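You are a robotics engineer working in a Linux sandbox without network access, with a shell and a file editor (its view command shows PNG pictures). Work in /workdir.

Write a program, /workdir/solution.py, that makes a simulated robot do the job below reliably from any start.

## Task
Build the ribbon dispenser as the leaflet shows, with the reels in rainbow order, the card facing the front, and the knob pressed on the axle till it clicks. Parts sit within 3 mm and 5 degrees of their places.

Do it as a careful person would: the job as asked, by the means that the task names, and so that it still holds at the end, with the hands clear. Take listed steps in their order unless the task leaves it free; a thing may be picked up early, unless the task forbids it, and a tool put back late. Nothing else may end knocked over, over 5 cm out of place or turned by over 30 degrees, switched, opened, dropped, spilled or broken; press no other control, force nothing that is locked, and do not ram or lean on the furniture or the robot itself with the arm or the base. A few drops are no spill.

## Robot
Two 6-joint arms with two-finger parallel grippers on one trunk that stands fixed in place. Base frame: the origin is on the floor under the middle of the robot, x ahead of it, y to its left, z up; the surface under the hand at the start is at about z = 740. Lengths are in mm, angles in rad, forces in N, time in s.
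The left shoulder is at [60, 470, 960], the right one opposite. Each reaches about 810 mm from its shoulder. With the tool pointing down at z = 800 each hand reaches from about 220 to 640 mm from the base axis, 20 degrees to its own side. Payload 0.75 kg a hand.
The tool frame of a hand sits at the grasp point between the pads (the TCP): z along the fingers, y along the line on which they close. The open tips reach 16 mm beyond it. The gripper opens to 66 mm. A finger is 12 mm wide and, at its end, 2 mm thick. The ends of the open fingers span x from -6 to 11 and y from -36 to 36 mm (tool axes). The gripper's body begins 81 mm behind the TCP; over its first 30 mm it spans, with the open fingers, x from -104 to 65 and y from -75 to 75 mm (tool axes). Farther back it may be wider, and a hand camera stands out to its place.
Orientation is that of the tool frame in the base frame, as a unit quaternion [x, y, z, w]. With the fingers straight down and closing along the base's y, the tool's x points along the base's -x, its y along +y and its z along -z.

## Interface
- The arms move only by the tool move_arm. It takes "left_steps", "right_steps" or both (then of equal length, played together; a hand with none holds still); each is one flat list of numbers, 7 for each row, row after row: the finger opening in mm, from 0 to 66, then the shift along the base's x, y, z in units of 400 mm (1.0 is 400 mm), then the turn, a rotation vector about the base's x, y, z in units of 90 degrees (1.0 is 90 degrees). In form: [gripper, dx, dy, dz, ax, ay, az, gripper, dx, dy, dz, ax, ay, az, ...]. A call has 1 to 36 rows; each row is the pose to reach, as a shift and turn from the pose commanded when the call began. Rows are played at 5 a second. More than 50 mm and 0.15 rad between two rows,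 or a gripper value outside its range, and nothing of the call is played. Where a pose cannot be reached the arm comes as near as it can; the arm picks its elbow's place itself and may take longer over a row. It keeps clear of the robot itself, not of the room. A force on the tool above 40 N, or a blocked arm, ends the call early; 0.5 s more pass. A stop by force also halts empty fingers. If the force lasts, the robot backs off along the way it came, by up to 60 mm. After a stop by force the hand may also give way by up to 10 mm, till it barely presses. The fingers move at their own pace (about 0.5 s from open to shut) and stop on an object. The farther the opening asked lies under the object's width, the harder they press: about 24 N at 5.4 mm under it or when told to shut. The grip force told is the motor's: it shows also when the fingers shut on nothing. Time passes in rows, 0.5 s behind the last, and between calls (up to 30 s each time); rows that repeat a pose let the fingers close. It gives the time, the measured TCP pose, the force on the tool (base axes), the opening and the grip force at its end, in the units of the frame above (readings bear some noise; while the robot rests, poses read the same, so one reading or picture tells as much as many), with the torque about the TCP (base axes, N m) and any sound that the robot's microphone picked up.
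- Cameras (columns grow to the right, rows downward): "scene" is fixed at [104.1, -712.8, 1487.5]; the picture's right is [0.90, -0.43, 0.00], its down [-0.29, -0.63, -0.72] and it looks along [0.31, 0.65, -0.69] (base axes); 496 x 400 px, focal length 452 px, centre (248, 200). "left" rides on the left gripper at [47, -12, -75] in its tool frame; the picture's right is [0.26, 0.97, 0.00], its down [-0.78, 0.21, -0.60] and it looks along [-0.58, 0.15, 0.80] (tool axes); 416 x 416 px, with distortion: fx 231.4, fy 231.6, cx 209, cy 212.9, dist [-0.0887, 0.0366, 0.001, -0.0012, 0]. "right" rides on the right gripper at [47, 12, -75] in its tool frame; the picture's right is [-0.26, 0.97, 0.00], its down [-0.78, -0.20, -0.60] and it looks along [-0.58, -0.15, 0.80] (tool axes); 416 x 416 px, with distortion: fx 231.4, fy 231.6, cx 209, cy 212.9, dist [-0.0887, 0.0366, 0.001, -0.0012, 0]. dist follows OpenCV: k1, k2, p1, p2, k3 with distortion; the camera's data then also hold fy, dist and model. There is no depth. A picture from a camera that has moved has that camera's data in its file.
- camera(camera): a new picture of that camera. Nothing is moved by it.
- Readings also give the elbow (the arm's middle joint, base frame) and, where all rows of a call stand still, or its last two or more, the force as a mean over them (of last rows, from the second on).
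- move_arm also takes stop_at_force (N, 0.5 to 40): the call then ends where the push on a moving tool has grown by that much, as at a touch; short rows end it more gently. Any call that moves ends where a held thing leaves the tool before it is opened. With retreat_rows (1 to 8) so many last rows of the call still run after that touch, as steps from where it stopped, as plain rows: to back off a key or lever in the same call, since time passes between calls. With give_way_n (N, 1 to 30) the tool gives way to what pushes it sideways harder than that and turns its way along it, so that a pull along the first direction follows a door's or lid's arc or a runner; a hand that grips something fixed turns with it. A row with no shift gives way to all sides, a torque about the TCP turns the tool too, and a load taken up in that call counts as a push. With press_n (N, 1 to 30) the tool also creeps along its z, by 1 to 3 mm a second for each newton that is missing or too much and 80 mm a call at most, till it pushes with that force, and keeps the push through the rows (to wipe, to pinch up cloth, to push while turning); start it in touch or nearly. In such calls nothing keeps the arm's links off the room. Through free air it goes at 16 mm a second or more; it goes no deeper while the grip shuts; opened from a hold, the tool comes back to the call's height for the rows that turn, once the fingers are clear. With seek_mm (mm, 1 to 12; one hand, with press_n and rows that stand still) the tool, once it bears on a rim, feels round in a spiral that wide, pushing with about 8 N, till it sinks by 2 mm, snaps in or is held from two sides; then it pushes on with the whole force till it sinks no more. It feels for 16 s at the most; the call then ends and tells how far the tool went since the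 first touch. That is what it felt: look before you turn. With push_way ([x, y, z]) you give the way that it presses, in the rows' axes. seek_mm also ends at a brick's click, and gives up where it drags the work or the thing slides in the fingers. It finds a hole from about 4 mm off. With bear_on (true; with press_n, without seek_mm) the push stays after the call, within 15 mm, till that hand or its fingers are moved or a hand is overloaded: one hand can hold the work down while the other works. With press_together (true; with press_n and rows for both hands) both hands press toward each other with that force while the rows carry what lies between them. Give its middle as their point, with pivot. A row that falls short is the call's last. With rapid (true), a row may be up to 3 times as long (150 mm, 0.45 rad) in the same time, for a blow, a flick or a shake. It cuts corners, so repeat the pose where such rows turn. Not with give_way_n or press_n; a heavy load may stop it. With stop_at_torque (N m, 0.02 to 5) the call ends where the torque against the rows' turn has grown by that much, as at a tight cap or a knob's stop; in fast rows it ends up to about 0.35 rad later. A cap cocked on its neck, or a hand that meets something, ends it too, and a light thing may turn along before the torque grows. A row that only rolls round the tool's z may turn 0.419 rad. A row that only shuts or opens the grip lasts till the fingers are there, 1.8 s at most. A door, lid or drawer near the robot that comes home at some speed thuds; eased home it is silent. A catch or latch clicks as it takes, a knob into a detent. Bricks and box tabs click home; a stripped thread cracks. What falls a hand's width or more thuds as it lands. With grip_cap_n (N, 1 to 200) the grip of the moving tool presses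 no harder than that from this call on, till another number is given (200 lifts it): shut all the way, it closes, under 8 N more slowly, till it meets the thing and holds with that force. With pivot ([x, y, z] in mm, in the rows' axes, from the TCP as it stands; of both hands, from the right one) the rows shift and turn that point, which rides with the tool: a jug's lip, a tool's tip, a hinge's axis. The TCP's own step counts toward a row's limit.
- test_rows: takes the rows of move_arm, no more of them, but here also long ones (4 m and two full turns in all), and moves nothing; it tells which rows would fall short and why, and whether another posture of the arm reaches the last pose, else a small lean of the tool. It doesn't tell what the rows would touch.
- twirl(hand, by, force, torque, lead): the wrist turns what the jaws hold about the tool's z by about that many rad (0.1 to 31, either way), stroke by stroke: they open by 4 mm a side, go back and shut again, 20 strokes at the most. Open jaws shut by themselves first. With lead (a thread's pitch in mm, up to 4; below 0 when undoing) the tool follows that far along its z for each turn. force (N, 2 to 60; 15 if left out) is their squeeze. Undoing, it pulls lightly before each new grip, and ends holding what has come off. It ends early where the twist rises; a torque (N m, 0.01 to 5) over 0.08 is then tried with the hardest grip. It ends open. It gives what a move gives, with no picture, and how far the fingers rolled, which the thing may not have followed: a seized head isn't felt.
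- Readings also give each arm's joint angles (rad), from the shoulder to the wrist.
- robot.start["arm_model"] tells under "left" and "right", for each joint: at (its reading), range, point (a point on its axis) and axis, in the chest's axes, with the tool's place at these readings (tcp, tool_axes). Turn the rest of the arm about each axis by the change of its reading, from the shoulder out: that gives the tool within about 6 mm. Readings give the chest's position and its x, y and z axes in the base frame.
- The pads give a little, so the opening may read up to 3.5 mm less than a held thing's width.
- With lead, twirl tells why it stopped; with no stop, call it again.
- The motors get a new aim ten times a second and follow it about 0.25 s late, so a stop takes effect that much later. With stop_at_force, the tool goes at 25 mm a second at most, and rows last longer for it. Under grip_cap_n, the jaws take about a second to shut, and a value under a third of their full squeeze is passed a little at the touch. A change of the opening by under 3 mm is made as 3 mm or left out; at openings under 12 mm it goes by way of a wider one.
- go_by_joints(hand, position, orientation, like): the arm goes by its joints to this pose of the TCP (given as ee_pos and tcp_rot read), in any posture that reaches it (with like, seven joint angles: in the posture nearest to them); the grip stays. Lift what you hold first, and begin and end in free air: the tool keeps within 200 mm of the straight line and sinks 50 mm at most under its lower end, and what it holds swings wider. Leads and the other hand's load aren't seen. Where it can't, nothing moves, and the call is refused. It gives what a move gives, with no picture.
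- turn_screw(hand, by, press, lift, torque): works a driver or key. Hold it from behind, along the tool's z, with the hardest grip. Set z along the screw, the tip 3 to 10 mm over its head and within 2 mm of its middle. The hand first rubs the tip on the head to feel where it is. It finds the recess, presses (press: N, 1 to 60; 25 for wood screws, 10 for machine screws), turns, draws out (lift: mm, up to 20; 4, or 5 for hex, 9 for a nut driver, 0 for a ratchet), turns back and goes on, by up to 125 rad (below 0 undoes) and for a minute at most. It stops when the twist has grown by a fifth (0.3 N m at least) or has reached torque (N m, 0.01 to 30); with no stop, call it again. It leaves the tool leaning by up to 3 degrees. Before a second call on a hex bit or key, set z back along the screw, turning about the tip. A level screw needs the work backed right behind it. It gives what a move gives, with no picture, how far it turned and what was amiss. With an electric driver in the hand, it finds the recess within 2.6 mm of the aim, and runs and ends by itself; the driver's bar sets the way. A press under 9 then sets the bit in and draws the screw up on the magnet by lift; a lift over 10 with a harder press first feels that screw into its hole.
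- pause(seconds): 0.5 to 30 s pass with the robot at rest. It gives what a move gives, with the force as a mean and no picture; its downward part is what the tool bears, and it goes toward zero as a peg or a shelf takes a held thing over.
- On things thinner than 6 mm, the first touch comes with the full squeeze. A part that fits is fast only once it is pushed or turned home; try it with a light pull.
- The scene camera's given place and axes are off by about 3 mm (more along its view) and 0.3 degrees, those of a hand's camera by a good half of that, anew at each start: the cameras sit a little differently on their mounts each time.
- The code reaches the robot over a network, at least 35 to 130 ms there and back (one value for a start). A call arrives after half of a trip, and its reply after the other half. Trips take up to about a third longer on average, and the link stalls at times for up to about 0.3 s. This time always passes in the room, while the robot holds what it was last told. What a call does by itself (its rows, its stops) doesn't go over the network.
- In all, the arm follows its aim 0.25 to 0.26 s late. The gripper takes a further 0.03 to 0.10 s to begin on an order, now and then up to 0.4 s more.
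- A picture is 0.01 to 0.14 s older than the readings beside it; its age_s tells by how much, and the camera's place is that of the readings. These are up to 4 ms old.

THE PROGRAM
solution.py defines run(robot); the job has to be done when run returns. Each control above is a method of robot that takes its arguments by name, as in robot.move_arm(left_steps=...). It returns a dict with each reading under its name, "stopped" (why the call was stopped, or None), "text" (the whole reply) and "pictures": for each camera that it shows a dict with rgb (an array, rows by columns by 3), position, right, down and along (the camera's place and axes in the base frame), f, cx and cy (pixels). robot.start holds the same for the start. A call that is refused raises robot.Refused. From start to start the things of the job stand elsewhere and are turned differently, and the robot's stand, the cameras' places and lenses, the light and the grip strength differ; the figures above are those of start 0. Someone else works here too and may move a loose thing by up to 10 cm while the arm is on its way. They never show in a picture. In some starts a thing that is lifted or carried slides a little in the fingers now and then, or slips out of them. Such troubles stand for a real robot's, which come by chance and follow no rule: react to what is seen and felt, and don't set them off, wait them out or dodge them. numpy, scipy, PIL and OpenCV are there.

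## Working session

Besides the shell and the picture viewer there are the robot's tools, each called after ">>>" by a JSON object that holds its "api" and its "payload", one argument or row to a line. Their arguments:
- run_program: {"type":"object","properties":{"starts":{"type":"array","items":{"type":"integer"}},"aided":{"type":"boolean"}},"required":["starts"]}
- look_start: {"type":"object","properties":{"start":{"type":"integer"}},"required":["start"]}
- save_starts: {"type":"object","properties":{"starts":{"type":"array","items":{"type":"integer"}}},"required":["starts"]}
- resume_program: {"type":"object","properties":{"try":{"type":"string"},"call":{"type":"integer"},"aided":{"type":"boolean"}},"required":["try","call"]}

Start 0 reads:
t: 0.0
left_ee_pos: [322.2, 149.5, 1048.6]
left_tcp_rot: [0.0, 1.0, 0.004, -0.002]
left_wrist_force: [0.1, 0.9, -0.9]
left_ft_torque: [0.0, 0.02, 0.0]
left_grip_width: 65.9
left_finger_force: 0.1
left_joint angles: [0.887, 0.192, 0.0, 1.36, 0.0, 1.599, 0.885]
left_elbow: [133.0, 379.9, 1242.9]
right_ee_pos: [315.2, -161.8, 1086.3]
right_tcp_rot: [0.0, 1.0, -0.004, -0.002]
right_wrist_force: [0.3, 0.3, -0.4]
right_ft_torque: [0.03, -0.03, -0.01]
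right_grip_width: 65.9
right_finger_force: 0.0
right_joint angles: [0.88, 0.154, 0.0, 1.29, -0.002, 1.709, 0.878]
right_elbow: [127.1, -389.0, 1246.8]
chest position: [-0.2, 0.0, 960.0]
chest axes: [[1.0, 0.0, 0.0], [0.0, 1.0, 0.0], [0.0, 0.0, 1.0]]
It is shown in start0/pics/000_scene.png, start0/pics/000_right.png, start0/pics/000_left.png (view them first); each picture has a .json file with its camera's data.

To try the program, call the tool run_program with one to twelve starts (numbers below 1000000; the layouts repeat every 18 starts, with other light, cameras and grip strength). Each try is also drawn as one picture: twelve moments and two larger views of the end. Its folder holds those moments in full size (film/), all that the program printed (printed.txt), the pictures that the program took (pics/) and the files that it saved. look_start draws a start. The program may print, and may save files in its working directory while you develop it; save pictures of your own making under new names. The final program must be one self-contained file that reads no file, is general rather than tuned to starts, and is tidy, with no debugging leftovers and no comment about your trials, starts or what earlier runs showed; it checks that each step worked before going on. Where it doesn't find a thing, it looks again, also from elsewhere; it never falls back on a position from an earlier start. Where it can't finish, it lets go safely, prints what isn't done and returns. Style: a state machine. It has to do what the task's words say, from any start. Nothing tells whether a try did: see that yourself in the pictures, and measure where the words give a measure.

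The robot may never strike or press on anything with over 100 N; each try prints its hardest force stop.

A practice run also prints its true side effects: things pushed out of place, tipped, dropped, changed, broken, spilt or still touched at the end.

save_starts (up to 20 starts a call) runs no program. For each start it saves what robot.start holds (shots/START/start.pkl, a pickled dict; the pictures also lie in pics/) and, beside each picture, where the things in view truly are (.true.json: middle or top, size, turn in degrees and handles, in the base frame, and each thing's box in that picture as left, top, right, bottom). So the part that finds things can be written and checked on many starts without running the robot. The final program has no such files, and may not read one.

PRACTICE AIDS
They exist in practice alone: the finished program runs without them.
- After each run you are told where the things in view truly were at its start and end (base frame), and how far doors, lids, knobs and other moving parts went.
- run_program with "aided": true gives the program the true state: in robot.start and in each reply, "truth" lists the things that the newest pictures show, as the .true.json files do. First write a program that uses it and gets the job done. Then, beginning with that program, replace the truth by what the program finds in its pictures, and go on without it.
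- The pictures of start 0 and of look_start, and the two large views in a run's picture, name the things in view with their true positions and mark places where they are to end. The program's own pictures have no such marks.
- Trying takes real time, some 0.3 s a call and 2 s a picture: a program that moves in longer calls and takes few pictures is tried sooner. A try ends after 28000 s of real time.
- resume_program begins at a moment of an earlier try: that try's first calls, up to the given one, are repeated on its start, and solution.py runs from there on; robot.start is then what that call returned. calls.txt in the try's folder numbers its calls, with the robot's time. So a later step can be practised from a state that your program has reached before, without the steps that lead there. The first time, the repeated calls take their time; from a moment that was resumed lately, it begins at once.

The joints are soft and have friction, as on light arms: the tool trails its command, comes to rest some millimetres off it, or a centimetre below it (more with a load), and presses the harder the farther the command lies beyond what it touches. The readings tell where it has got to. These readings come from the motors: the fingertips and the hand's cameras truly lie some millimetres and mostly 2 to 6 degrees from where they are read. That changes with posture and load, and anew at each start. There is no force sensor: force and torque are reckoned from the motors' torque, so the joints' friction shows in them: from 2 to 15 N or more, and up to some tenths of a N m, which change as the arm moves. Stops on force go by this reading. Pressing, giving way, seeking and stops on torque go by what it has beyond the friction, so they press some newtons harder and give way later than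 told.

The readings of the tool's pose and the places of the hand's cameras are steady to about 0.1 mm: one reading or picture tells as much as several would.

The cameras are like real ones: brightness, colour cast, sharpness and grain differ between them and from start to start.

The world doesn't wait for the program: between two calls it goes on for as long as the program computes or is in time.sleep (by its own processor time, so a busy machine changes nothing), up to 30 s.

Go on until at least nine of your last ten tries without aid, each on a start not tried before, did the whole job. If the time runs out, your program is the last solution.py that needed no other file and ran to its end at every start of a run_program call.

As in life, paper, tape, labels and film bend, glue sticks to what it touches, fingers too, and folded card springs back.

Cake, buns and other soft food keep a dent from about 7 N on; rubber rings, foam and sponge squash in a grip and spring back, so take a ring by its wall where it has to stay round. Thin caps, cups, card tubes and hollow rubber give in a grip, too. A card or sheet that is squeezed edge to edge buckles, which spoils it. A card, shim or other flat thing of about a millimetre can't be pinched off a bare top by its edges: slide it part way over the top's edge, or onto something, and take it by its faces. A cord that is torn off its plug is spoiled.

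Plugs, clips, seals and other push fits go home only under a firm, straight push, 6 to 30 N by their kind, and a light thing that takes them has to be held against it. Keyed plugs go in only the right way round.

```bash
cd /workdir; ls -laR . | head -50; cat start0/pics/*.json; nproc; free -g; python3 -V; pip list 2>/dev/null
```

```text
.:
total 16
drwxr-xr-x  4 agent agent 4096 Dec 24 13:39 .
drwxr-xr-x 22 root  root  4096 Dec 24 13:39 ..
drwxr-xr-x  2 agent agent 4096 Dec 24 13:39 pics
drwxr-xr-x  3 agent agent 4096 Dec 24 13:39 start0

./pics:
total 8
drwxr-xr-x 2 agent agent 4096 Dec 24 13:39 .
drwxr-xr-x 4 agent agent 4096 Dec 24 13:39 ..

./start0:
total 12
drwxr-xr-x 3 agent agent 4096 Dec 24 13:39 .
drwxr-xr-x 4 agent agent 4096 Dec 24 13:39 ..
drwxr-xr-x 2 agent agent 4096 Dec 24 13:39 pics

./start0/pics:
total 848
drwxr-xr-x 2 agent agent   4096 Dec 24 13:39 .
drwxr-xr-x 3 agent agent   4096 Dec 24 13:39 ..
-rw-r--r-- 1 agent agent    273 Jan  1  1970 000_left.json
-rw-r--r-- 1 agent agent 276453 Jan  1  1970 000_left.png
-rw-r--r-- 1 agent agent    276 Jan  1  1970 000_right.json
-rw-r--r-- 1 agent agent 213848 Jan  1  1970 000_right.png
-rw-r--r-- 1 agent agent    193 Jan  1  1970 000_scene.json
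-rw-r--r-- 1 agent agent 351963 Jan  1  1970 000_scene.png
{"position": [273.4, 136.2, 1124.3], "right": [-0.2553, 0.9668, 0.0087], "down": [0.7796, 0.2006, 0.5933], "along": [0.5718, 0.1583, -0.8049], "f": 231.4, "cx": 209.0, "cy": 212.9, "fy": 231.6, "dist": [-0.0887, 0.0366, 0.001, -0.0012, 0], "model": "radial", "age_s": 0.03}{"position": [269.0, -147.2, 1162.2], "right": [0.255, 0.9669, -0.0102], "down": [0.7789, -0.1992, 0.5946], "along": [0.5729, -0.1596, -0.8039], "f": 231.4, "cx": 209.0, "cy": 212.9, "fy": 231.6, "dist": [-0.0887, 0.0366, 0.001, -0.0012, 0], "model": "radial", "age_s": 0.023}{"position": [104.1, -712.8, 1487.5], "right": [0.9049, -0.4257, 0.0], "down": [-0.295, -0.6271, -0.721], "along": [0.3069, 0.6524, -0.693], "f": 452.5, "cx": 248.0, "cy": 200.0, "age_s": 0.04}2
               total        used        free      shared  buff/cache   available
Mem:               3           0           3           0           0           3
Swap:              0           0           0
Python 3.13.15
```

View /workdir/start0/pics/000_scene.png

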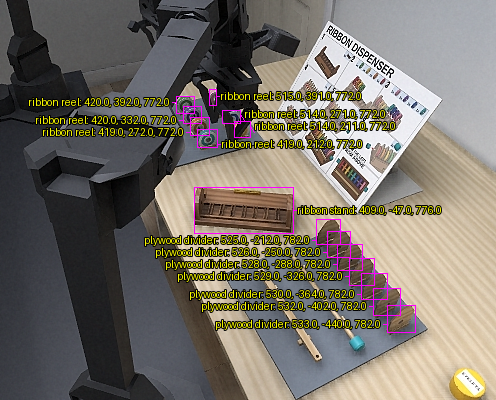

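View /workdir/start0/pics/000_right.png

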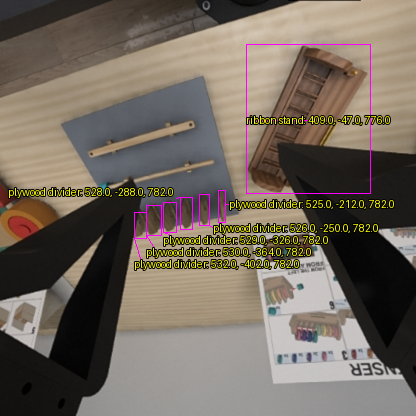

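View /workdir/start0/pics/000_left.png

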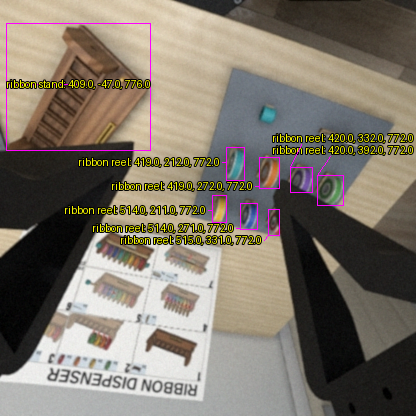

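>>> {"api": "save_starts", "payload": {
  "starts": [0,1,2,3,4,5,6,7,8,9,10,11,12,13,14,15,16,17]
}}

```text
shots/0: start.pkl, pics/000_scene.true.json, pics/000_right.true.json, pics/000_left.true.json
shots/1: start.pkl, pics/000_scene.true.json, pics/000_right.true.json, pics/000_left.true.json
shots/2: start.pkl, pics/000_scene.true.json, pics/000_right.true.json, pics/000_left.true.json
shots/3: start.pkl, pics/000_scene.true.json, pics/000_right.true.json, pics/000_left.true.json
shots/4: start.pkl, pics/000_scene.true.json, pics/000_right.true.json, pics/000_left.true.json
shots/5: start.pkl, pics/000_scene.true.json, pics/000_right.true.json, pics/000_left.true.json
shots/6: start.pkl, pics/000_scene.true.json, pics/000_right.true.json, pics/000_left.true.json
shots/7: start.pkl, pics/000_scene.true.json, pics/000_right.true.json, pics/000_left.true.json
shots/8: start.pkl, pics/000_scene.true.json, pics/000_right.true.json, pics/000_left.true.json
shots/9: start.pkl, pics/000_scene.true.json, pics/000_right.true.json, pics/000_left.true.json
shots/10: start.pkl, pics/000_scene.true.json, pics/000_right.true.json, pics/000_left.true.json
shots/11: start.pkl, pics/000_scene.true.json, pics/000_right.true.json, pics/000_left.true.json
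shots/12: start.pkl, pics/000_scene.true.json, pics/000_right.true.json, pics/000_left.true.json
shots/13: start.pkl, pics/000_scene.true.json, pics/000_right.true.json, pics/000_left.true.json
shots/14: start.pkl, pics/000_scene.true.json, pics/000_right.true.json, pics/000_left.true.json
shots/15: start.pkl, pics/000_scene.true.json, pics/000_right.true.json, pics/000_left.true.json
shots/16: start.pkl, pics/000_scene.true.json, pics/000_right.true.json, pics/000_left.true.json
shots/17: start.pkl, pics/000_scene.true.json, pics/000_right.true.json, pics/000_left.true.json
```

>>> {"api": "look_start", "payload": {
  "start": 1
}}

```text
t: 0.0
left_ee_pos: [280.5, 74.2, 1056.2]
left_tcp_rot: [0.0, 1.0, 0.006, -0.003]
left_wrist_force: [0.5, 0.0, 0.2]
left_ft_torque: [0.02, -0.02, -0.04]
left_grip_width: 66.0
left_finger_force: 0.0
left_joint angles: [1.063, 0.347, 0.0, 1.11, 0.0, 1.7, 1.061]
left_elbow: [137.1, 332.0, 1221.9]
right_ee_pos: [363.8, -253.9, 1002.3]
right_tcp_rot: [-0.001, 1.0, -0.003, -0.005]
right_wrist_force: [0.3, -1.0, 0.0]
right_ft_torque: [0.03, -0.01, 0.0]
right_grip_width: 66.0
right_finger_force: 0.0
right_joint angles: [0.618, 0.068, 0.0, 1.681, 0.002, 1.405, 0.614]
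right_elbow: [125.1, -424.1, 1255.0]
chest position: [-0.0, -0.1, 960.0]
chest axes: [[1.0, 0.0, 0.0], [0.0, 1.0, 0.0], [0.0, 0.0, 1.0]]
pictures: runs/002_start1/pics/000_scene.png, runs/002_start1/pics/000_right.png, runs/002_start1/pics/000_left.png
```

```bash
cd /workdir; ls shots/0 shots/0/pics; cat shots/0/pics/000_scene.true.json; echo; cat shots/0/pics/000_left.true.json; echo; cat shots/0/pics/000_right.true.json; python3 -c "
import pickle
d=pickle.load(open('shots/0/start.pkl','rb'))
for k,v in d.items():
    if k!='pictures': print(k,repr(v))
print({k:(v if k!='rgb' else v.shape) for k,v in d['pictures']['left'].items()})
"
```

```text
shots/0:
pics
start.pkl

shots/0/pics:
000_left.json
000_left.png
000_left.true.json
000_right.json
000_right.png
000_right.true.json
000_scene.json
000_scene.png
000_scene.true.json
{"time_s": 0.0, "things": [{"name": "ribbon stand", "centre": [409.0, -47.0, 776.0], "size": [216.0, 110.0, 72.0], "yaw": 149.0, "tilt": 0, "foot_top_z": [740.0, 811.0], "box": [194, 187, 293, 233]}, {"name": "ribbon reel", "centre": [515.0, 331.0, 772.0], "size": [50.0, 50.0, 14.0], "yaw": 179.0, "tilt": 90, "foot_top_z": [747.0, 798.0]}, {"name": "ribbon reel", "centre": [419.0, 272.0, 772.0], "size": [50.0, 50.0, 14.0], "yaw": 179.0, "tilt": 90, "foot_top_z": [747.0, 798.0], "box": [190, 117, 209, 135]}, {"name": "ribbon reel", "centre": [514.0, 211.0, 772.0], "size": [50.0, 50.0, 14.0], "yaw": 179.0, "tilt": 90, "foot_top_z": [747.0, 798.0], "box": [234, 121, 250, 137]}, {"name": "ribbon reel", "centre": [420.0, 392.0, 772.0], "size": [50.0, 50.0, 14.0], "yaw": 179.0, "tilt": 90, "foot_top_z": [747.0, 798.0], "box": [176, 96, 194, 113]}, {"name": "ribbon reel", "centre": [419.0, 212.0, 772.0], "size": [50.0, 50.0, 14.0], "yaw": 179.0, "tilt":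 90, "foot_top_z": [747.0, 798.0], "box": [197, 129, 217, 147]}, {"name": "ribbon reel", "centre": [514.0, 271.0, 772.0], "size": [50.0, 50.0, 14.0], "yaw": 179.0, "tilt": 90, "foot_top_z": [747.0, 798.0], "box": [222, 110, 240, 123]}, {"name": "ribbon reel", "centre": [420.0, 332.0, 772.0], "size": [50.0, 50.0, 14.0], "yaw": 179.0, "tilt": 90, "foot_top_z": [747.0, 798.0], "box": [183, 106, 201, 123]}, {"name": "ribbon reel", "centre": [515.0, 391.0, 772.0], "size": [50.0, 50.0, 14.0], "yaw": 179.0, "tilt": 90, "foot_top_z": [747.0, 798.0], "box": [209, 89, 216, 105]}, {"name": "plywood divider", "centre": [525.0, -212.0, 782.0], "size": [52.0, 3.0, 70.0], "yaw": 2.0, "tilt": 0, "foot_top_z": [747.0, 817.0], "box": [316, 219, 340, 244]}, {"name": "plywood divider", "centre": [526.0, -250.0, 782.0], "size": [52.0, 3.0, 70.0], "yaw": 2.0, "tilt": 0, "foot_top_z": [747.0, 817.0], "box": [327, 231, 350, 257]}, {"name": "plywood divider", "centre": [528.0, -288.0, 782.0], "size": [52.0, 3.0, 70.0], "yaw": 2.0, "tilt": 0, "foot_top_z": [747.0, 817.0], "box": [337, 244, 362, 270]}, {"name": "plywood divider", "centre": [529.0, -326.0, 782.0], "size": [52.0, 3.0, 70.0], "yaw": 2.0, "tilt": 0, "foot_top_z": [747.0, 817.0], "box": [349, 258, 374, 285]}, {"name": "plywood divider", "centre": [530.0, -364.0, 782.0], "size": [52.0, 3.0, 70.0], "yaw": 2.0, "tilt": 0, "foot_top_z": [747.0, 817.0], "box": [361, 273, 387, 299]}, {"name": "plywood divider", "centre": [532.0, -402.0, 782.0], "size": [52.0, 3.0, 70.0], "yaw": 2.0, "tilt": 0, "foot_top_z": [747.0, 817.0], "box": [373, 288, 400, 315]}, {"name": "plywood divider", "centre": [533.0, -440.0, 782.0], "size": [52.0, 3.0, 70.0], "yaw": 2.0, "tilt": 0, "foot_top_z": [747.0, 817.0], "box": [387, 305, 415, 332]}]}
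{"time_s": 0.0, "things": [{"name": "ribbon stand", "centre": [409.0, -47.0, 776.0], "size": [216.0, 110.0, 72.0], "yaw": 149.0, "tilt": 0, "foot_top_z": [740.0, 811.0], "box": [6, 23, 150, 150]}, {"name": "ribbon reel", "centre": [515.0, 331.0, 772.0], "size": [50.0, 50.0, 14.0], "yaw": 179.0, "tilt": 90, "foot_top_z": [747.0, 798.0], "box": [268, 209, 279, 235]}, {"name": "ribbon reel", "centre": [419.0, 272.0, 772.0], "size": [50.0, 50.0, 14.0], "yaw": 179.0, "tilt": 90, "foot_top_z": [747.0, 798.0], "box": [259, 157, 279, 188]}, {"name": "ribbon reel", "centre": [514.0, 211.0, 772.0], "size": [50.0, 50.0, 14.0], "yaw": 179.0, "tilt": 90, "foot_top_z": [747.0, 798.0], "box": [212, 195, 226, 222]}, {"name": "ribbon reel", "centre": [420.0, 392.0, 772.0], "size": [50.0, 50.0, 14.0], "yaw": 179.0, "tilt": 90, "foot_top_z": [747.0, 798.0], "box": [317, 175, 343, 205]}, {"name": "ribbon reel", "centre": [419.0, 212.0, 772.0], "size": [50.0, 50.0, 14.0], "yaw": 179.0, "tilt": 90, "foot_top_z": [747.0, 798.0], "box": [226, 147, 244, 180]}, {"name": "ribbon reel", "centre": [514.0, 271.0, 772.0], "size": [50.0, 50.0, 14.0], "yaw": 179.0, "tilt": 90, "foot_top_z": [747.0, 798.0], "box": [240, 203, 257, 229]}, {"name": "ribbon reel", "centre": [420.0, 332.0, 772.0], "size": [50.0, 50.0, 14.0], "yaw": 179.0, "tilt": 90, "foot_top_z": [747.0, 798.0], "box": [290, 167, 312, 192]}, {"name": "ribbon reel", "centre": [515.0, 391.0, 772.0], "size": [50.0, 50.0, 14.0], "yaw": 179.0, "tilt": 90, "foot_top_z": [747.0, 798.0]}, {"name": "plywood divider", "centre": [525.0, -212.0, 782.0], "size": [52.0, 3.0, 70.0], "yaw": 2.0, "tilt": 0, "foot_top_z": [747.0, 817.0]}, {"name": "plywood divider", "centre": [526.0, -250.0, 782.0], "size": [52.0, 3.0, 70.0], "yaw": 2.0, "tilt": 0, "foot_top_z":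 [747.0, 817.0]}, {"name": "plywood divider", "centre": [528.0, -288.0, 782.0], "size": [52.0, 3.0, 70.0], "yaw": 2.0, "tilt": 0, "foot_top_z": [747.0, 817.0]}, {"name": "plywood divider", "centre": [529.0, -326.0, 782.0], "size": [52.0, 3.0, 70.0], "yaw": 2.0, "tilt": 0, "foot_top_z": [747.0, 817.0]}, {"name": "plywood divider", "centre": [530.0, -364.0, 782.0], "size": [52.0, 3.0, 70.0], "yaw": 2.0, "tilt": 0, "foot_top_z": [747.0, 817.0]}, {"name": "plywood divider", "centre": [532.0, -402.0, 782.0], "size": [52.0, 3.0, 70.0], "yaw": 2.0, "tilt": 0, "foot_top_z": [747.0, 817.0]}, {"name": "plywood divider", "centre": [533.0, -440.0, 782.0], "size": [52.0, 3.0, 70.0], "yaw": 2.0, "tilt": 0, "foot_top_z": [747.0, 817.0]}]}
{"time_s": 0.0, "things": [{"name": "ribbon stand", "centre": [409.0, -47.0, 776.0], "size": [216.0, 110.0, 72.0], "yaw": 149.0, "tilt": 0, "foot_top_z": [740.0, 811.0], "box": [246, 44, 370, 193]}, {"name": "ribbon reel", "centre": [515.0, 331.0, 772.0], "size": [50.0, 50.0, 14.0], "yaw": 179.0, "tilt": 90, "foot_top_z": [747.0, 798.0]}, {"name": "ribbon reel", "centre": [419.0, 272.0, 772.0], "size": [50.0, 50.0, 14.0], "yaw": 179.0, "tilt": 90, "foot_top_z": [747.0, 798.0]}, {"name": "ribbon reel", "centre": [514.0, 211.0, 772.0], "size": [50.0, 50.0, 14.0], "yaw": 179.0, "tilt": 90, "foot_top_z": [747.0, 798.0]}, {"name": "ribbon reel", "centre": [420.0, 392.0, 772.0], "size": [50.0, 50.0, 14.0], "yaw": 179.0, "tilt": 90, "foot_top_z": [747.0, 798.0]}, {"name": "ribbon reel", "centre": [419.0, 212.0, 772.0], "size": [50.0, 50.0, 14.0], "yaw": 179.0, "tilt": 90, "foot_top_z": [747.0, 798.0]}, {"name": "ribbon reel", "centre": [514.0, 271.0, 772.0], "size": [50.0, 50.0, 14.0], "yaw": 179.0, "tilt": 90, "foot_top_z": [747.0, 798.0]}, {"name": "ribbon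 reel", "centre": [420.0, 332.0, 772.0], "size": [50.0, 50.0, 14.0], "yaw": 179.0, "tilt": 90, "foot_top_z": [747.0, 798.0]}, {"name": "ribbon reel", "centre": [515.0, 391.0, 772.0], "size": [50.0, 50.0, 14.0], "yaw": 179.0, "tilt": 90, "foot_top_z": [747.0, 798.0]}, {"name": "plywood divider", "centre": [525.0, -212.0, 782.0], "size": [52.0, 3.0, 70.0], "yaw": 2.0, "tilt": 0, "foot_top_z": [747.0, 817.0], "box": [218, 190, 225, 222]}, {"name": "plywood divider", "centre": [526.0, -250.0, 782.0], "size": [52.0, 3.0, 70.0], "yaw": 2.0, "tilt": 0, "foot_top_z": [747.0, 817.0], "box": [199, 194, 209, 225]}, {"name": "plywood divider", "centre": [528.0, -288.0, 782.0], "size": [52.0, 3.0, 70.0], "yaw": 2.0, "tilt": 0, "foot_top_z": [747.0, 817.0], "box": [180, 197, 192, 229]}, {"name": "plywood divider", "centre": [529.0, -326.0, 782.0], "size": [52.0, 3.0, 70.0], "yaw": 2.0, "tilt": 0, "foot_top_z": [747.0, 817.0], "box": [163, 202, 176, 232]}, {"name": "plywood divider", "centre": [530.0, -364.0, 782.0], "size": [52.0, 3.0, 70.0], "yaw": 2.0, "tilt": 0, "foot_top_z": [747.0, 817.0], "box": [146, 205, 161, 235]}, {"name": "plywood divider", "centre": [532.0, -402.0, 782.0], "size": [52.0, 3.0, 70.0], "yaw": 2.0, "tilt": 0, "foot_top_z": [747.0, 817.0], "box": [134, 212, 146, 238]}, {"name": "plywood divider", "centre": [533.0, -440.0, 782.0], "size": [52.0, 3.0, 70.0], "yaw": 2.0, "tilt": 0, "foot_top_z": [747.0, 817.0]}]}stopped None
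text 't: 0.0\nleft_ee_pos: [322.2, 149.5, 1048.6]\nleft_tcp_rot: [0.0, 1.0, 0.004, -0.002]\nleft_wrist_force: [0.1, 0.9, -0.9]\nleft_ft_torque: [0.0, 0.02, 0.0]\nleft_grip_width: 65.9\nleft_finger_force: 0.1\nleft_joint angles: [0.887, 0.192, 0.0, 1.36, 0.0, 1.599, 0.885]\nleft_elbow: [133.0, 379.9, 1242.9]\nright_ee_pos: [315.2, -161.8, 1086.3]\nright_tcp_rot: [0.0, 1.0, -0.004, -0.002]\nright_wrist_force: [0.3, 0.3, -0.4]\nright_ft_torque: [0.03, -0.03, -0.01]\nright_grip_width: 65.9\nright_finger_force: 0.0\nright_joint angles: [0.88, 0.154, 0.0, 1.29, -0.002, 1.709, 0.878]\nright_elbow: [127.1, -389.0, 1246.8]\nchest position: [-0.2, 0.0, 960.0]\nchest axes: [[1.0, 0.0, 0.0], [0.0, 1.0, 0.0], [0.0, 0.0, 1.0]]'
t 0.0
left_ee_pos [322.2, 149.5, 1048.6]
left_tcp_rot [0.0, 1.0, 0.004, -0.002]
left_wrist_force [0.1, 0.9, -0.9]
left_ft_torque [0.0, 0.02, 0.0]
left_grip_width 65.9
left_finger_force 0.1
left_joint angles [0.887, 0.192, 0.0, 1.36, 0.0, 1.599, 0.885]
left_elbow [133.0, 379.9, 1242.9]
right_ee_pos [315.2, -161.8, 1086.3]
right_tcp_rot [0.0, 1.0, -0.004, -0.002]
right_wrist_force [0.3, 0.3, -0.4]
right_ft_torque [0.03, -0.03, -0.01]
right_grip_width 65.9
right_finger_force 0.0
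right_joint angles [0.88, 0.154, 0.0, 1.29, -0.002, 1.709, 0.878]
right_elbow [127.1, -389.0, 1246.8]
chest position [-0.2, 0.0, 960.0]
chest axes [[1.0, 0.0, 0.0], [0.0, 1.0, 0.0], [0.0, 0.0, 1.0]]
arm_model {'left': {'at': [0.88593, 0.19286, 0.0, 1.36031, -0.00052, 1.59855, 0.88418], 'range': [[-3.05433, 3.05433], [-1.81514, 1.22173], [0.0, 0.0], [0.03491, 3.10669], [-3.05433, 3.05433], [-1.8326, 2.19911], [-3.05433, 3.05433]], 'point': [[60.0, 470.0, -48.0], [60.0, 470.0, 0.0], [60.0, 470.0, 0.0], [133.3, 380.2, 283.0], [259.8, 225.3, 286.6], [323.1, 147.9, 288.3], [322.5, 148.7, 183.6]], 'axis': [[0.0, 0.0, -1.0], [0.7745, 0.6326, 0.0], [0.0, 0.0, 0.0], [0.7745, 0.6326, 0.0], [-0.6325, 0.7744, -0.0176], [0.7745, 0.6326, 0.0004], [0.006, -0.0081, 0.9999]], 'slides': [False, False, False, False, False, False, False], 'tcp': [322.0, 149.5, 88.6], 'tool_axes': [[-1.0, 0.0009, 0.0053], [0.0009, 1.0, 0.0081], [-0.0052, 0.0081, -1.0]]}, 'right': {'at': [0.88, 0.15272, 0.0, 1.28945, -0.00175, 1.7092, 0.87825], 'range': [[-3.05433, 3.05433], [-1.81514, 1.22173], [0.0, 0.0], [0.03491, 3.10669], [-3.05433, 3.05433], [-1.8326, 2.19911], [-3.05433, 3.05433]], 'point': [[60.0, -470.0, -48.1], [60.0, -470.0, 0.0], [60.0, -470.0, 0.0], [126.6, -389.5, 287.4], [253.0, -236.6, 313.1], [316.1, -160.1, 325.9], [315.6, -161.1, 221.2]], 'axis': [[0.0, 0.0, 1.0], [-0.7707, 0.6371, 0.0], [0.0, 0.0, 0.0], [-0.7707, 0.6371, 0.0], [0.6319, 0.7644, 0.1283], [-0.7706, 0.6373, -0.0017], [-0.0049, -0.0087, -1.0]], 'slides': [False, False, False, False, False, False, False], 'tcp': [315.2, -161.9, 126.2], 'tool_axes': [[-1.0, -0.0007, 0.0041], [-0.0007, 1.0, -0.0087], [-0.0041, -0.0087, -1.0]]}}
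{'position': array([ 273.4,  136.2, 1124.3]), 'right': array([-0.2553,  0.9668,  0.0087]), 'down': array([0.7796, 0.2006, 0.5933]), 'along': array([ 0.5718,  0.1583, -0.8049]), 'f': 231.4, 'cx': 209.0, 'cy': 212.9, 'fy': 231.6, 'dist': array([-0.0887,  0.0366,  0.001 , -0.0012,  0.    ]), 'model': 'radial', 'age_s': 0.03, 'rgb': (416, 416, 3)}
```

View /workdir/runs/002_start1/pics/000_scene.png

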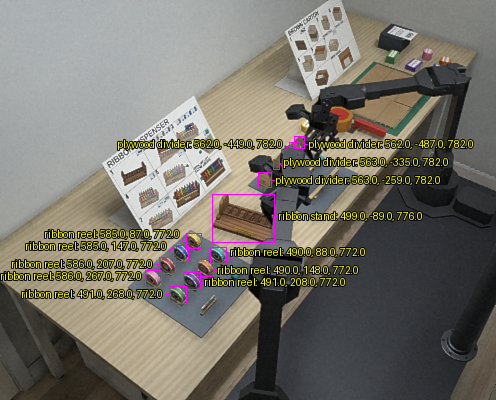

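```bash
cd /workdir; mkdir -p tmp; cat > sheet.py <<'E'
import pickle, numpy as np, cv2
from PIL import Image
S=[pickle.load(open(f'shots/{i}/start.pkl','rb')) for i in range(18)]
for cam in ['scene','left','right']:
    for k in range(0,18,6):
        ims=[]
        for i in range(k,k+6):
            im=S[i]['pictures'][cam]['rgb'].copy()
            im=cv2.resize(im,None,fx=1.3,fy=1.3,interpolation=cv2.INTER_CUBIC)
            cv2.putText(im,str(i),(5,25),0,1,(255,255,0),2)
            ims.append(im)
        Image.fromarray(np.vstack([np.hstack(ims[:3]),np.hstack(ims[3:])])).save(f'tmp/{cam}_{k}.png')
import json
for i in range(18):
    th={}
    for cam in ['scene','left','right']:
        for t in json.load(open(f'shots/{i}/pics/000_{cam}.true.json'))['things']:
            th[(t['name'],tuple(t['centre']))]=t
    print('---',i,S[i]['pictures']['scene']['position'],S[i]['pictures']['scene']['f'],S[i]['left_ee_pos'],S[i]['right_ee_pos'], S[i]['arm_model']['left']['point'][1])
    for k,t in th.items(): 
        if t['name']!='ribbon reel' and t['name']!='plywood divider': print('  ',t['name'],t['centre'],t['size'],t['yaw'],t['tilt'],t['foot_top_z'])
    for n in ['ribbon reel','plywood divider']:
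        L=[t for k,t in th.items() if t['name']==n]
        print('  ',n,len(L),[tuple(int(c) for c in t['centre'][:2]) for t in L],set(t['yaw'] for t in L),set(tuple(t['size']) for t in L),set(t['centre'][2] for t in L))
E
python3 sheet.py
```

```text
--- 0 [ 104.1 -712.8 1487.5] 452.5 [322.2, 149.5, 1048.6] [315.2, -161.8, 1086.3] [60.0, 470.0, 0.0]
   ribbon stand [409.0, -47.0, 776.0] [216.0, 110.0, 72.0] 149.0 0 [740.0, 811.0]
   ribbon reel 8 [(515, 331), (419, 272), (514, 211), (420, 392), (419, 212), (514, 271), (420, 332), (515, 391)] {179.0} {(50.0, 50.0, 14.0)} {772.0}
   plywood divider 7 [(525, -212), (526, -250), (528, -288), (529, -326), (530, -364), (532, -402), (533, -440)] {2.0} {(52.0, 3.0, 70.0)} {782.0}
--- 1 [-203.5  881.8 2057.8] 549.5 [280.5, 74.2, 1056.2] [363.8, -253.9, 1002.3] [60.0, 470.0, 0.0]
   ribbon stand [499.0, -89.0, 776.0] [216.0, 110.0, 72.0] -166.0 0 [740.0, 811.0]
   ribbon reel 8 [(586, 207), (490, 148), (585, 87), (491, 268), (490, 88), (585, 147), (491, 208), (586, 267)] {180.0} {(50.0, 50.0, 14.0)} {772.0}
   plywood divider 7 [(563, -259), (563, -297), (563, -335), (562, -373), (562, -411), (562, -449), (562, -487)] {0.0} {(52.0, 3.0, 70.0)} {782.0}
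--- 2 [  232.9 -1024.   1745.4] 524.3 [280.3, 74.2, 1085.8] [301.4, -186.8, 1085.3] [60.0, 470.0, 0.0]
   ribbon stand [435.0, -125.0, 776.0] [216.0, 110.0, 72.0] -22.0 0 [740.0, 811.0]
   ribbon reel 8 [(526, 210), (431, 150), (526, 90), (431, 270), (431, 90), (526, 150), (431, 210), (526, 270)] {-180.0} {(50.0, 50.0, 14.0)} {772.0}
   plywood divider 7 [(520, -281), (522, -319), (524, -357), (526, -395), (528, -433), (530, -470), (531, -508)] {3.0} {(52.0, 3.0, 70.0)} {782.0}
--- 3 [ 196.1 -746.3 1441.1] 410.8 [339.5, 102.2, 1023.9] [317.3, -157.7, 1047.5] [60.0, 470.0, 0.0]
   ribbon stand [503.0, -91.0, 776.0] [216.0, 110.0, 72.0] -154.0 0 [740.0, 811.0]
   ribbon reel 8 [(572, 221), (479, 157), (577, 101), (475, 277), (482, 97), (574, 161), (477, 217), (570, 281)] {-178.0} {(50.0, 50.0, 14.0)} {772.0}
   plywood divider 7 [(578, -244), (577, -282), (575, -320), (574, -358), (572, -396), (571, -434), (569, -472)] {-2.0} {(52.0, 3.0, 70.0)} {782.0}
--- 4 [  63.2 -827.  1376.4] 479.1 [280.2, 74.5, 1070.6] [335.6, -249.9, 1088.5] [60.0, 470.0, 0.0]
   ribbon stand [540.0, -135.0, 776.0] [216.0, 110.0, 72.0] -82.0 0 [740.0, 811.0]
   ribbon reel 8 [(572, 174), (477, 113), (573, 54), (476, 233), (478, 53), (572, 114), (477, 173), (571, 234)] {-180.0} {(50.0, 50.0, 14.0)} {772.0}
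   plywood divider 7 [(579, -310), (581, -348), (583, -386), (585, -424), (587, -462), (589, -500), (591, -538)] {3.0} {(52.0, 3.0, 70.0)} {782.0}
--- 5 [ 248.   810.3 1436.5] 416.0 [309.6, 173.4, 1067.7] [346.5, -72.9, 1004.9] [60.0, 470.0, 0.0]
   ribbon stand [514.0, 79.0, 776.0] [216.0, 110.0, 72.0] 3.0 0 [740.0, 811.0]
   ribbon reel 8 [(583, 410), (486, 354), (579, 290), (491, 474), (484, 294), (581, 350), (488, 414), (586, 470)] {178.0} {(50.0, 50.0, 14.0)} {772.0}
   plywood divider 7 [(565, -130), (566, -168), (568, -206), (569, -244), (570, -282), (571, -320), (572, -358)] {2.0} {(52.0, 3.0, 70.0)} {782.0}
--- 6 [-211.9  390.3 1344.7] 458.8 [338.9, 103.1, 1043.8] [324.2, -142.6, 1059.5] [60.0, 470.0, 0.0]
   ribbon stand [444.0, -39.0, 776.0] [216.0, 110.0, 72.0] -62.0 0 [740.0, 811.0]
   ribbon reel 8 [(529, 282), (436, 219), (533, 162), (432, 339), (438, 159), (531, 222), (434, 279), (527, 342)] {-178.0} {(50.0, 50.0, 14.0)} {772.0}
   plywood divider 7 [(512, -206), (513, -244), (514, -282), (515, -320), (516, -358), (517, -396), (518, -434)] {1.0} {(52.0, 3.0, 70.0)} {782.0}
--- 7 [ -321.6 -1119.6  2059. ] 549.5 [338.3, 103.5, 993.8] [349.4, -230.1, 1085.6] [60.0, 470.0, 0.0]
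   ribbon stand [412.0, -81.0, 776.0] [216.0, 110.0, 72.0] 105.0 0 [740.0, 811.0]
   ribbon reel 8 [(475, 257), (375, 205), (465, 138), (385, 325), (370, 146), (470, 198), (380, 265), (480, 317)] {175.0} {(50.0, 50.0, 14.0)} {772.0}
   plywood divider 7 [(466, -253), (468, -291), (471, -329), (473, -367), (476, -404), (478, -442), (480, -480)] {4.0} {(52.0, 3.0, 70.0)} {782.0}
--- 8 [ -276.8 -1128.6  2071.2] 549.5 [283.7, 60.4, 1078.4] [347.5, -232.9, 1090.0] [60.0, 470.0, 0.0]
   ribbon stand [437.0, -110.0, 776.0] [216.0, 110.0, 72.0] 54.0 0 [740.0, 811.0]
   ribbon reel 8 [(523, 221), (432, 156), (530, 102), (424, 276), (435, 96), (526, 161), (428, 216), (519, 281)] {-177.0} {(50.0, 50.0, 14.0)} {772.0}
   plywood divider 7 [(529, -300), (527, -337), (524, -375), (522, -413), (519, -451), (516, -489), (514, -527)] {-4.0} {(52.0, 3.0, 70.0)} {782.0}
--- 9 [-182.9 1028.1 2091.9] 549.5 [386.1, 159.6, 960.0] [265.7, -117.6, 1072.9] [60.0, 470.0, 0.0]
   ribbon stand [484.0, -16.0, 776.0] [216.0, 110.0, 72.0] 57.0 0 [740.0, 811.0]
   ribbon reel 8 [(533, 289), (439, 227), (535, 169), (437, 347), (440, 167), (534, 229), (438, 287), (532, 349)] {-179.0} {(50.0, 50.0, 14.0)} {772.0}
   plywood divider 7 [(530, -214), (531, -252), (532, -290), (533, -328), (534, -366), (535, -404), (536, -442)] {2.0} {(52.0, 3.0, 70.0)} {782.0}
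--- 10 [ -52.2  516.2 2050.2] 549.5 [351.3, 227.3, 1075.3] [348.6, -689.1, 989.1] [60.0, 470.0, 0.0]
   ribbon stand [546.0, 30.0, 776.0] [216.0, 110.0, 72.0] -159.0 0 [740.0, 811.0]
   ribbon reel 8 [(619, 394), (529, 327), (628, 274), (520, 446), (533, 267), (624, 334), (524, 387), (614, 454)] {-176.0} {(50.0, 50.0, 14.0)} {772.0}
   plywood divider 7 [(625, -177), (626, -215), (627, -253), (627, -291), (628, -329), (629, -367), (630, -405)] {1.0} {(52.0, 3.0, 70.0)} {782.0}
--- 11 [ 115.4  725.3 1413.5] 513.4 [328.1, 134.6, 1044.8] [324.9, -141.8, 1051.6] [60.0, 470.0, 0.0]
   ribbon stand [409.0, 12.0, 776.0] [216.0, 110.0, 72.0] 161.0 0 [740.0, 811.0]
   ribbon reel 8 [(465, 329), (370, 270), (464, 209), (371, 390), (369, 210), (465, 269), (370, 330), (466, 389)] {179.0} {(50.0, 50.0, 14.0)} {772.0}
   plywood divider 7 [(472, -196), (471, -234), (469, -272), (467, -310), (466, -348), (464, -386), (463, -424)] {-2.0} {(52.0, 3.0, 70.0)} {782.0}
--- 12 [ -759.8 -1143.3  2255.8] 549.5 [389.2, 318.8, 987.4] [339.9, -99.6, 1011.0] [60.0, 470.0, 0.0]
   ribbon stand [478.0, 65.0, 776.0] [216.0, 110.0, 72.0] 34.0 0 [740.0, 811.0]
   ribbon reel 8 [(582, 403), (486, 344), (581, 283), (487, 464), (486, 284), (581, 343), (487, 404), (582, 463)] {180.0} {(50.0, 50.0, 14.0)} {772.0}
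   plywood divider 7 [(582, -105), (579, -143), (576, -181), (573, -219), (569, -257), (566, -295), (563, -333)] {-5.0} {(52.0, 3.0, 70.0)} {782.0}
--- 13 [ 160.4 -365.  1788.4] 353.0 [353.1, 28.1, 982.3] [356.7, -280.9, 1020.3] [60.0, 470.0, 0.0]
   ribbon stand [385.0, -105.0, 776.0] [216.0, 110.0, 72.0] 38.0 0 [740.0, 811.0]
   ribbon reel 8 [(470, 207), (374, 148), (469, 87), (376, 268), (374, 88), (469, 147), (375, 208), (471, 267)] {179.0} {(50.0, 50.0, 14.0)} {772.0}
   plywood divider 7 [(464, -343), (464, -381), (464, -419), (463, -457), (463, -495), (463, -533), (463, -571)] {0.0} {(52.0, 3.0, 70.0)} {782.0}
--- 14 [  169.7 -1010.3  1156.1] 529.2 [349.7, 56.5, 1010.5] [353.0, -298.9, 1054.1] [60.0, 470.0, 0.0]
   ribbon stand [425.0, -132.0, 776.0] [216.0, 110.0, 72.0] 55.0 0 [740.0, 811.0]
   ribbon reel 8 [(521, 189), (425, 130), (519, 69), (427, 250), (424, 70), (520, 129), (426, 190), (522, 249)] {179.0} {(50.0, 50.0, 14.0)} {772.0}
   plywood divider 7 [(527, -334), (527, -372), (526, -410), (525, -448), (524, -486), (524, -524), (523, -562)] {-1.0} {(52.0, 3.0, 70.0)} {782.0}
--- 15 [ 107.3  488.5 2054.7] 549.5 [316.1, 160.2, 1036.6] [319.2, -725.3, 1038.7] [60.0, 470.0, 0.0]
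   ribbon stand [512.0, -54.0, 776.0] [216.0, 110.0, 72.0] -11.0 0 [740.0, 811.0]
   ribbon reel 8 [(629, 269), (535, 207), (632, 149), (532, 327), (537, 147), (630, 209), (534, 267), (627, 329)] {-179.0} {(50.0, 50.0, 14.0)} {772.0}
   plywood divider 7 [(640, -202), (636, -240), (632, -277), (627, -315), (623, -353), (619, -391), (614, -428)] {-7.0} {(52.0, 3.0, 70.0)} {782.0}
--- 16 [ 167.2 -677.  1428.8] 411.7 [366.9, 200.6, 980.4] [279.6, -76.2, 1071.8] [60.0, 470.0, 0.0]
   ribbon stand [444.0, 34.0, 776.0] [216.0, 110.0, 72.0] -56.0 0 [740.0, 811.0]
   ribbon reel 8 [(526, 345), (431, 285), (526, 225), (431, 405), (431, 225), (526, 285), (431, 345), (526, 405)] {-180.0} {(50.0, 50.0, 14.0)} {772.0}
   plywood divider 7 [(541, -151), (538, -189), (536, -227), (533, -265), (530, -303), (528, -341), (525, -379)] {-4.0} {(52.0, 3.0, 70.0)} {782.0}
--- 17 [ 243.8  576.8 1459.6] 425.5 [281.9, 69.4, 1049.3] [312.5, -166.3, 1062.5] [60.0, 470.0, 0.0]
   ribbon stand [493.0, -130.0, 776.0] [216.0, 110.0, 72.0] 162.0 0 [740.0, 811.0]
   ribbon reel 8 [(584, 206), (491, 143), (588, 86), (487, 263), (493, 83), (586, 146), (489, 203), (582, 266)] {-178.0} {(50.0, 50.0, 14.0)} {772.0}
   plywood divider 7 [(576, -264), (577, -302), (579, -340), (581, -378), (582, -416), (584, -454), (585, -492)] {2.0} {(52.0, 3.0, 70.0)} {782.0}
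```

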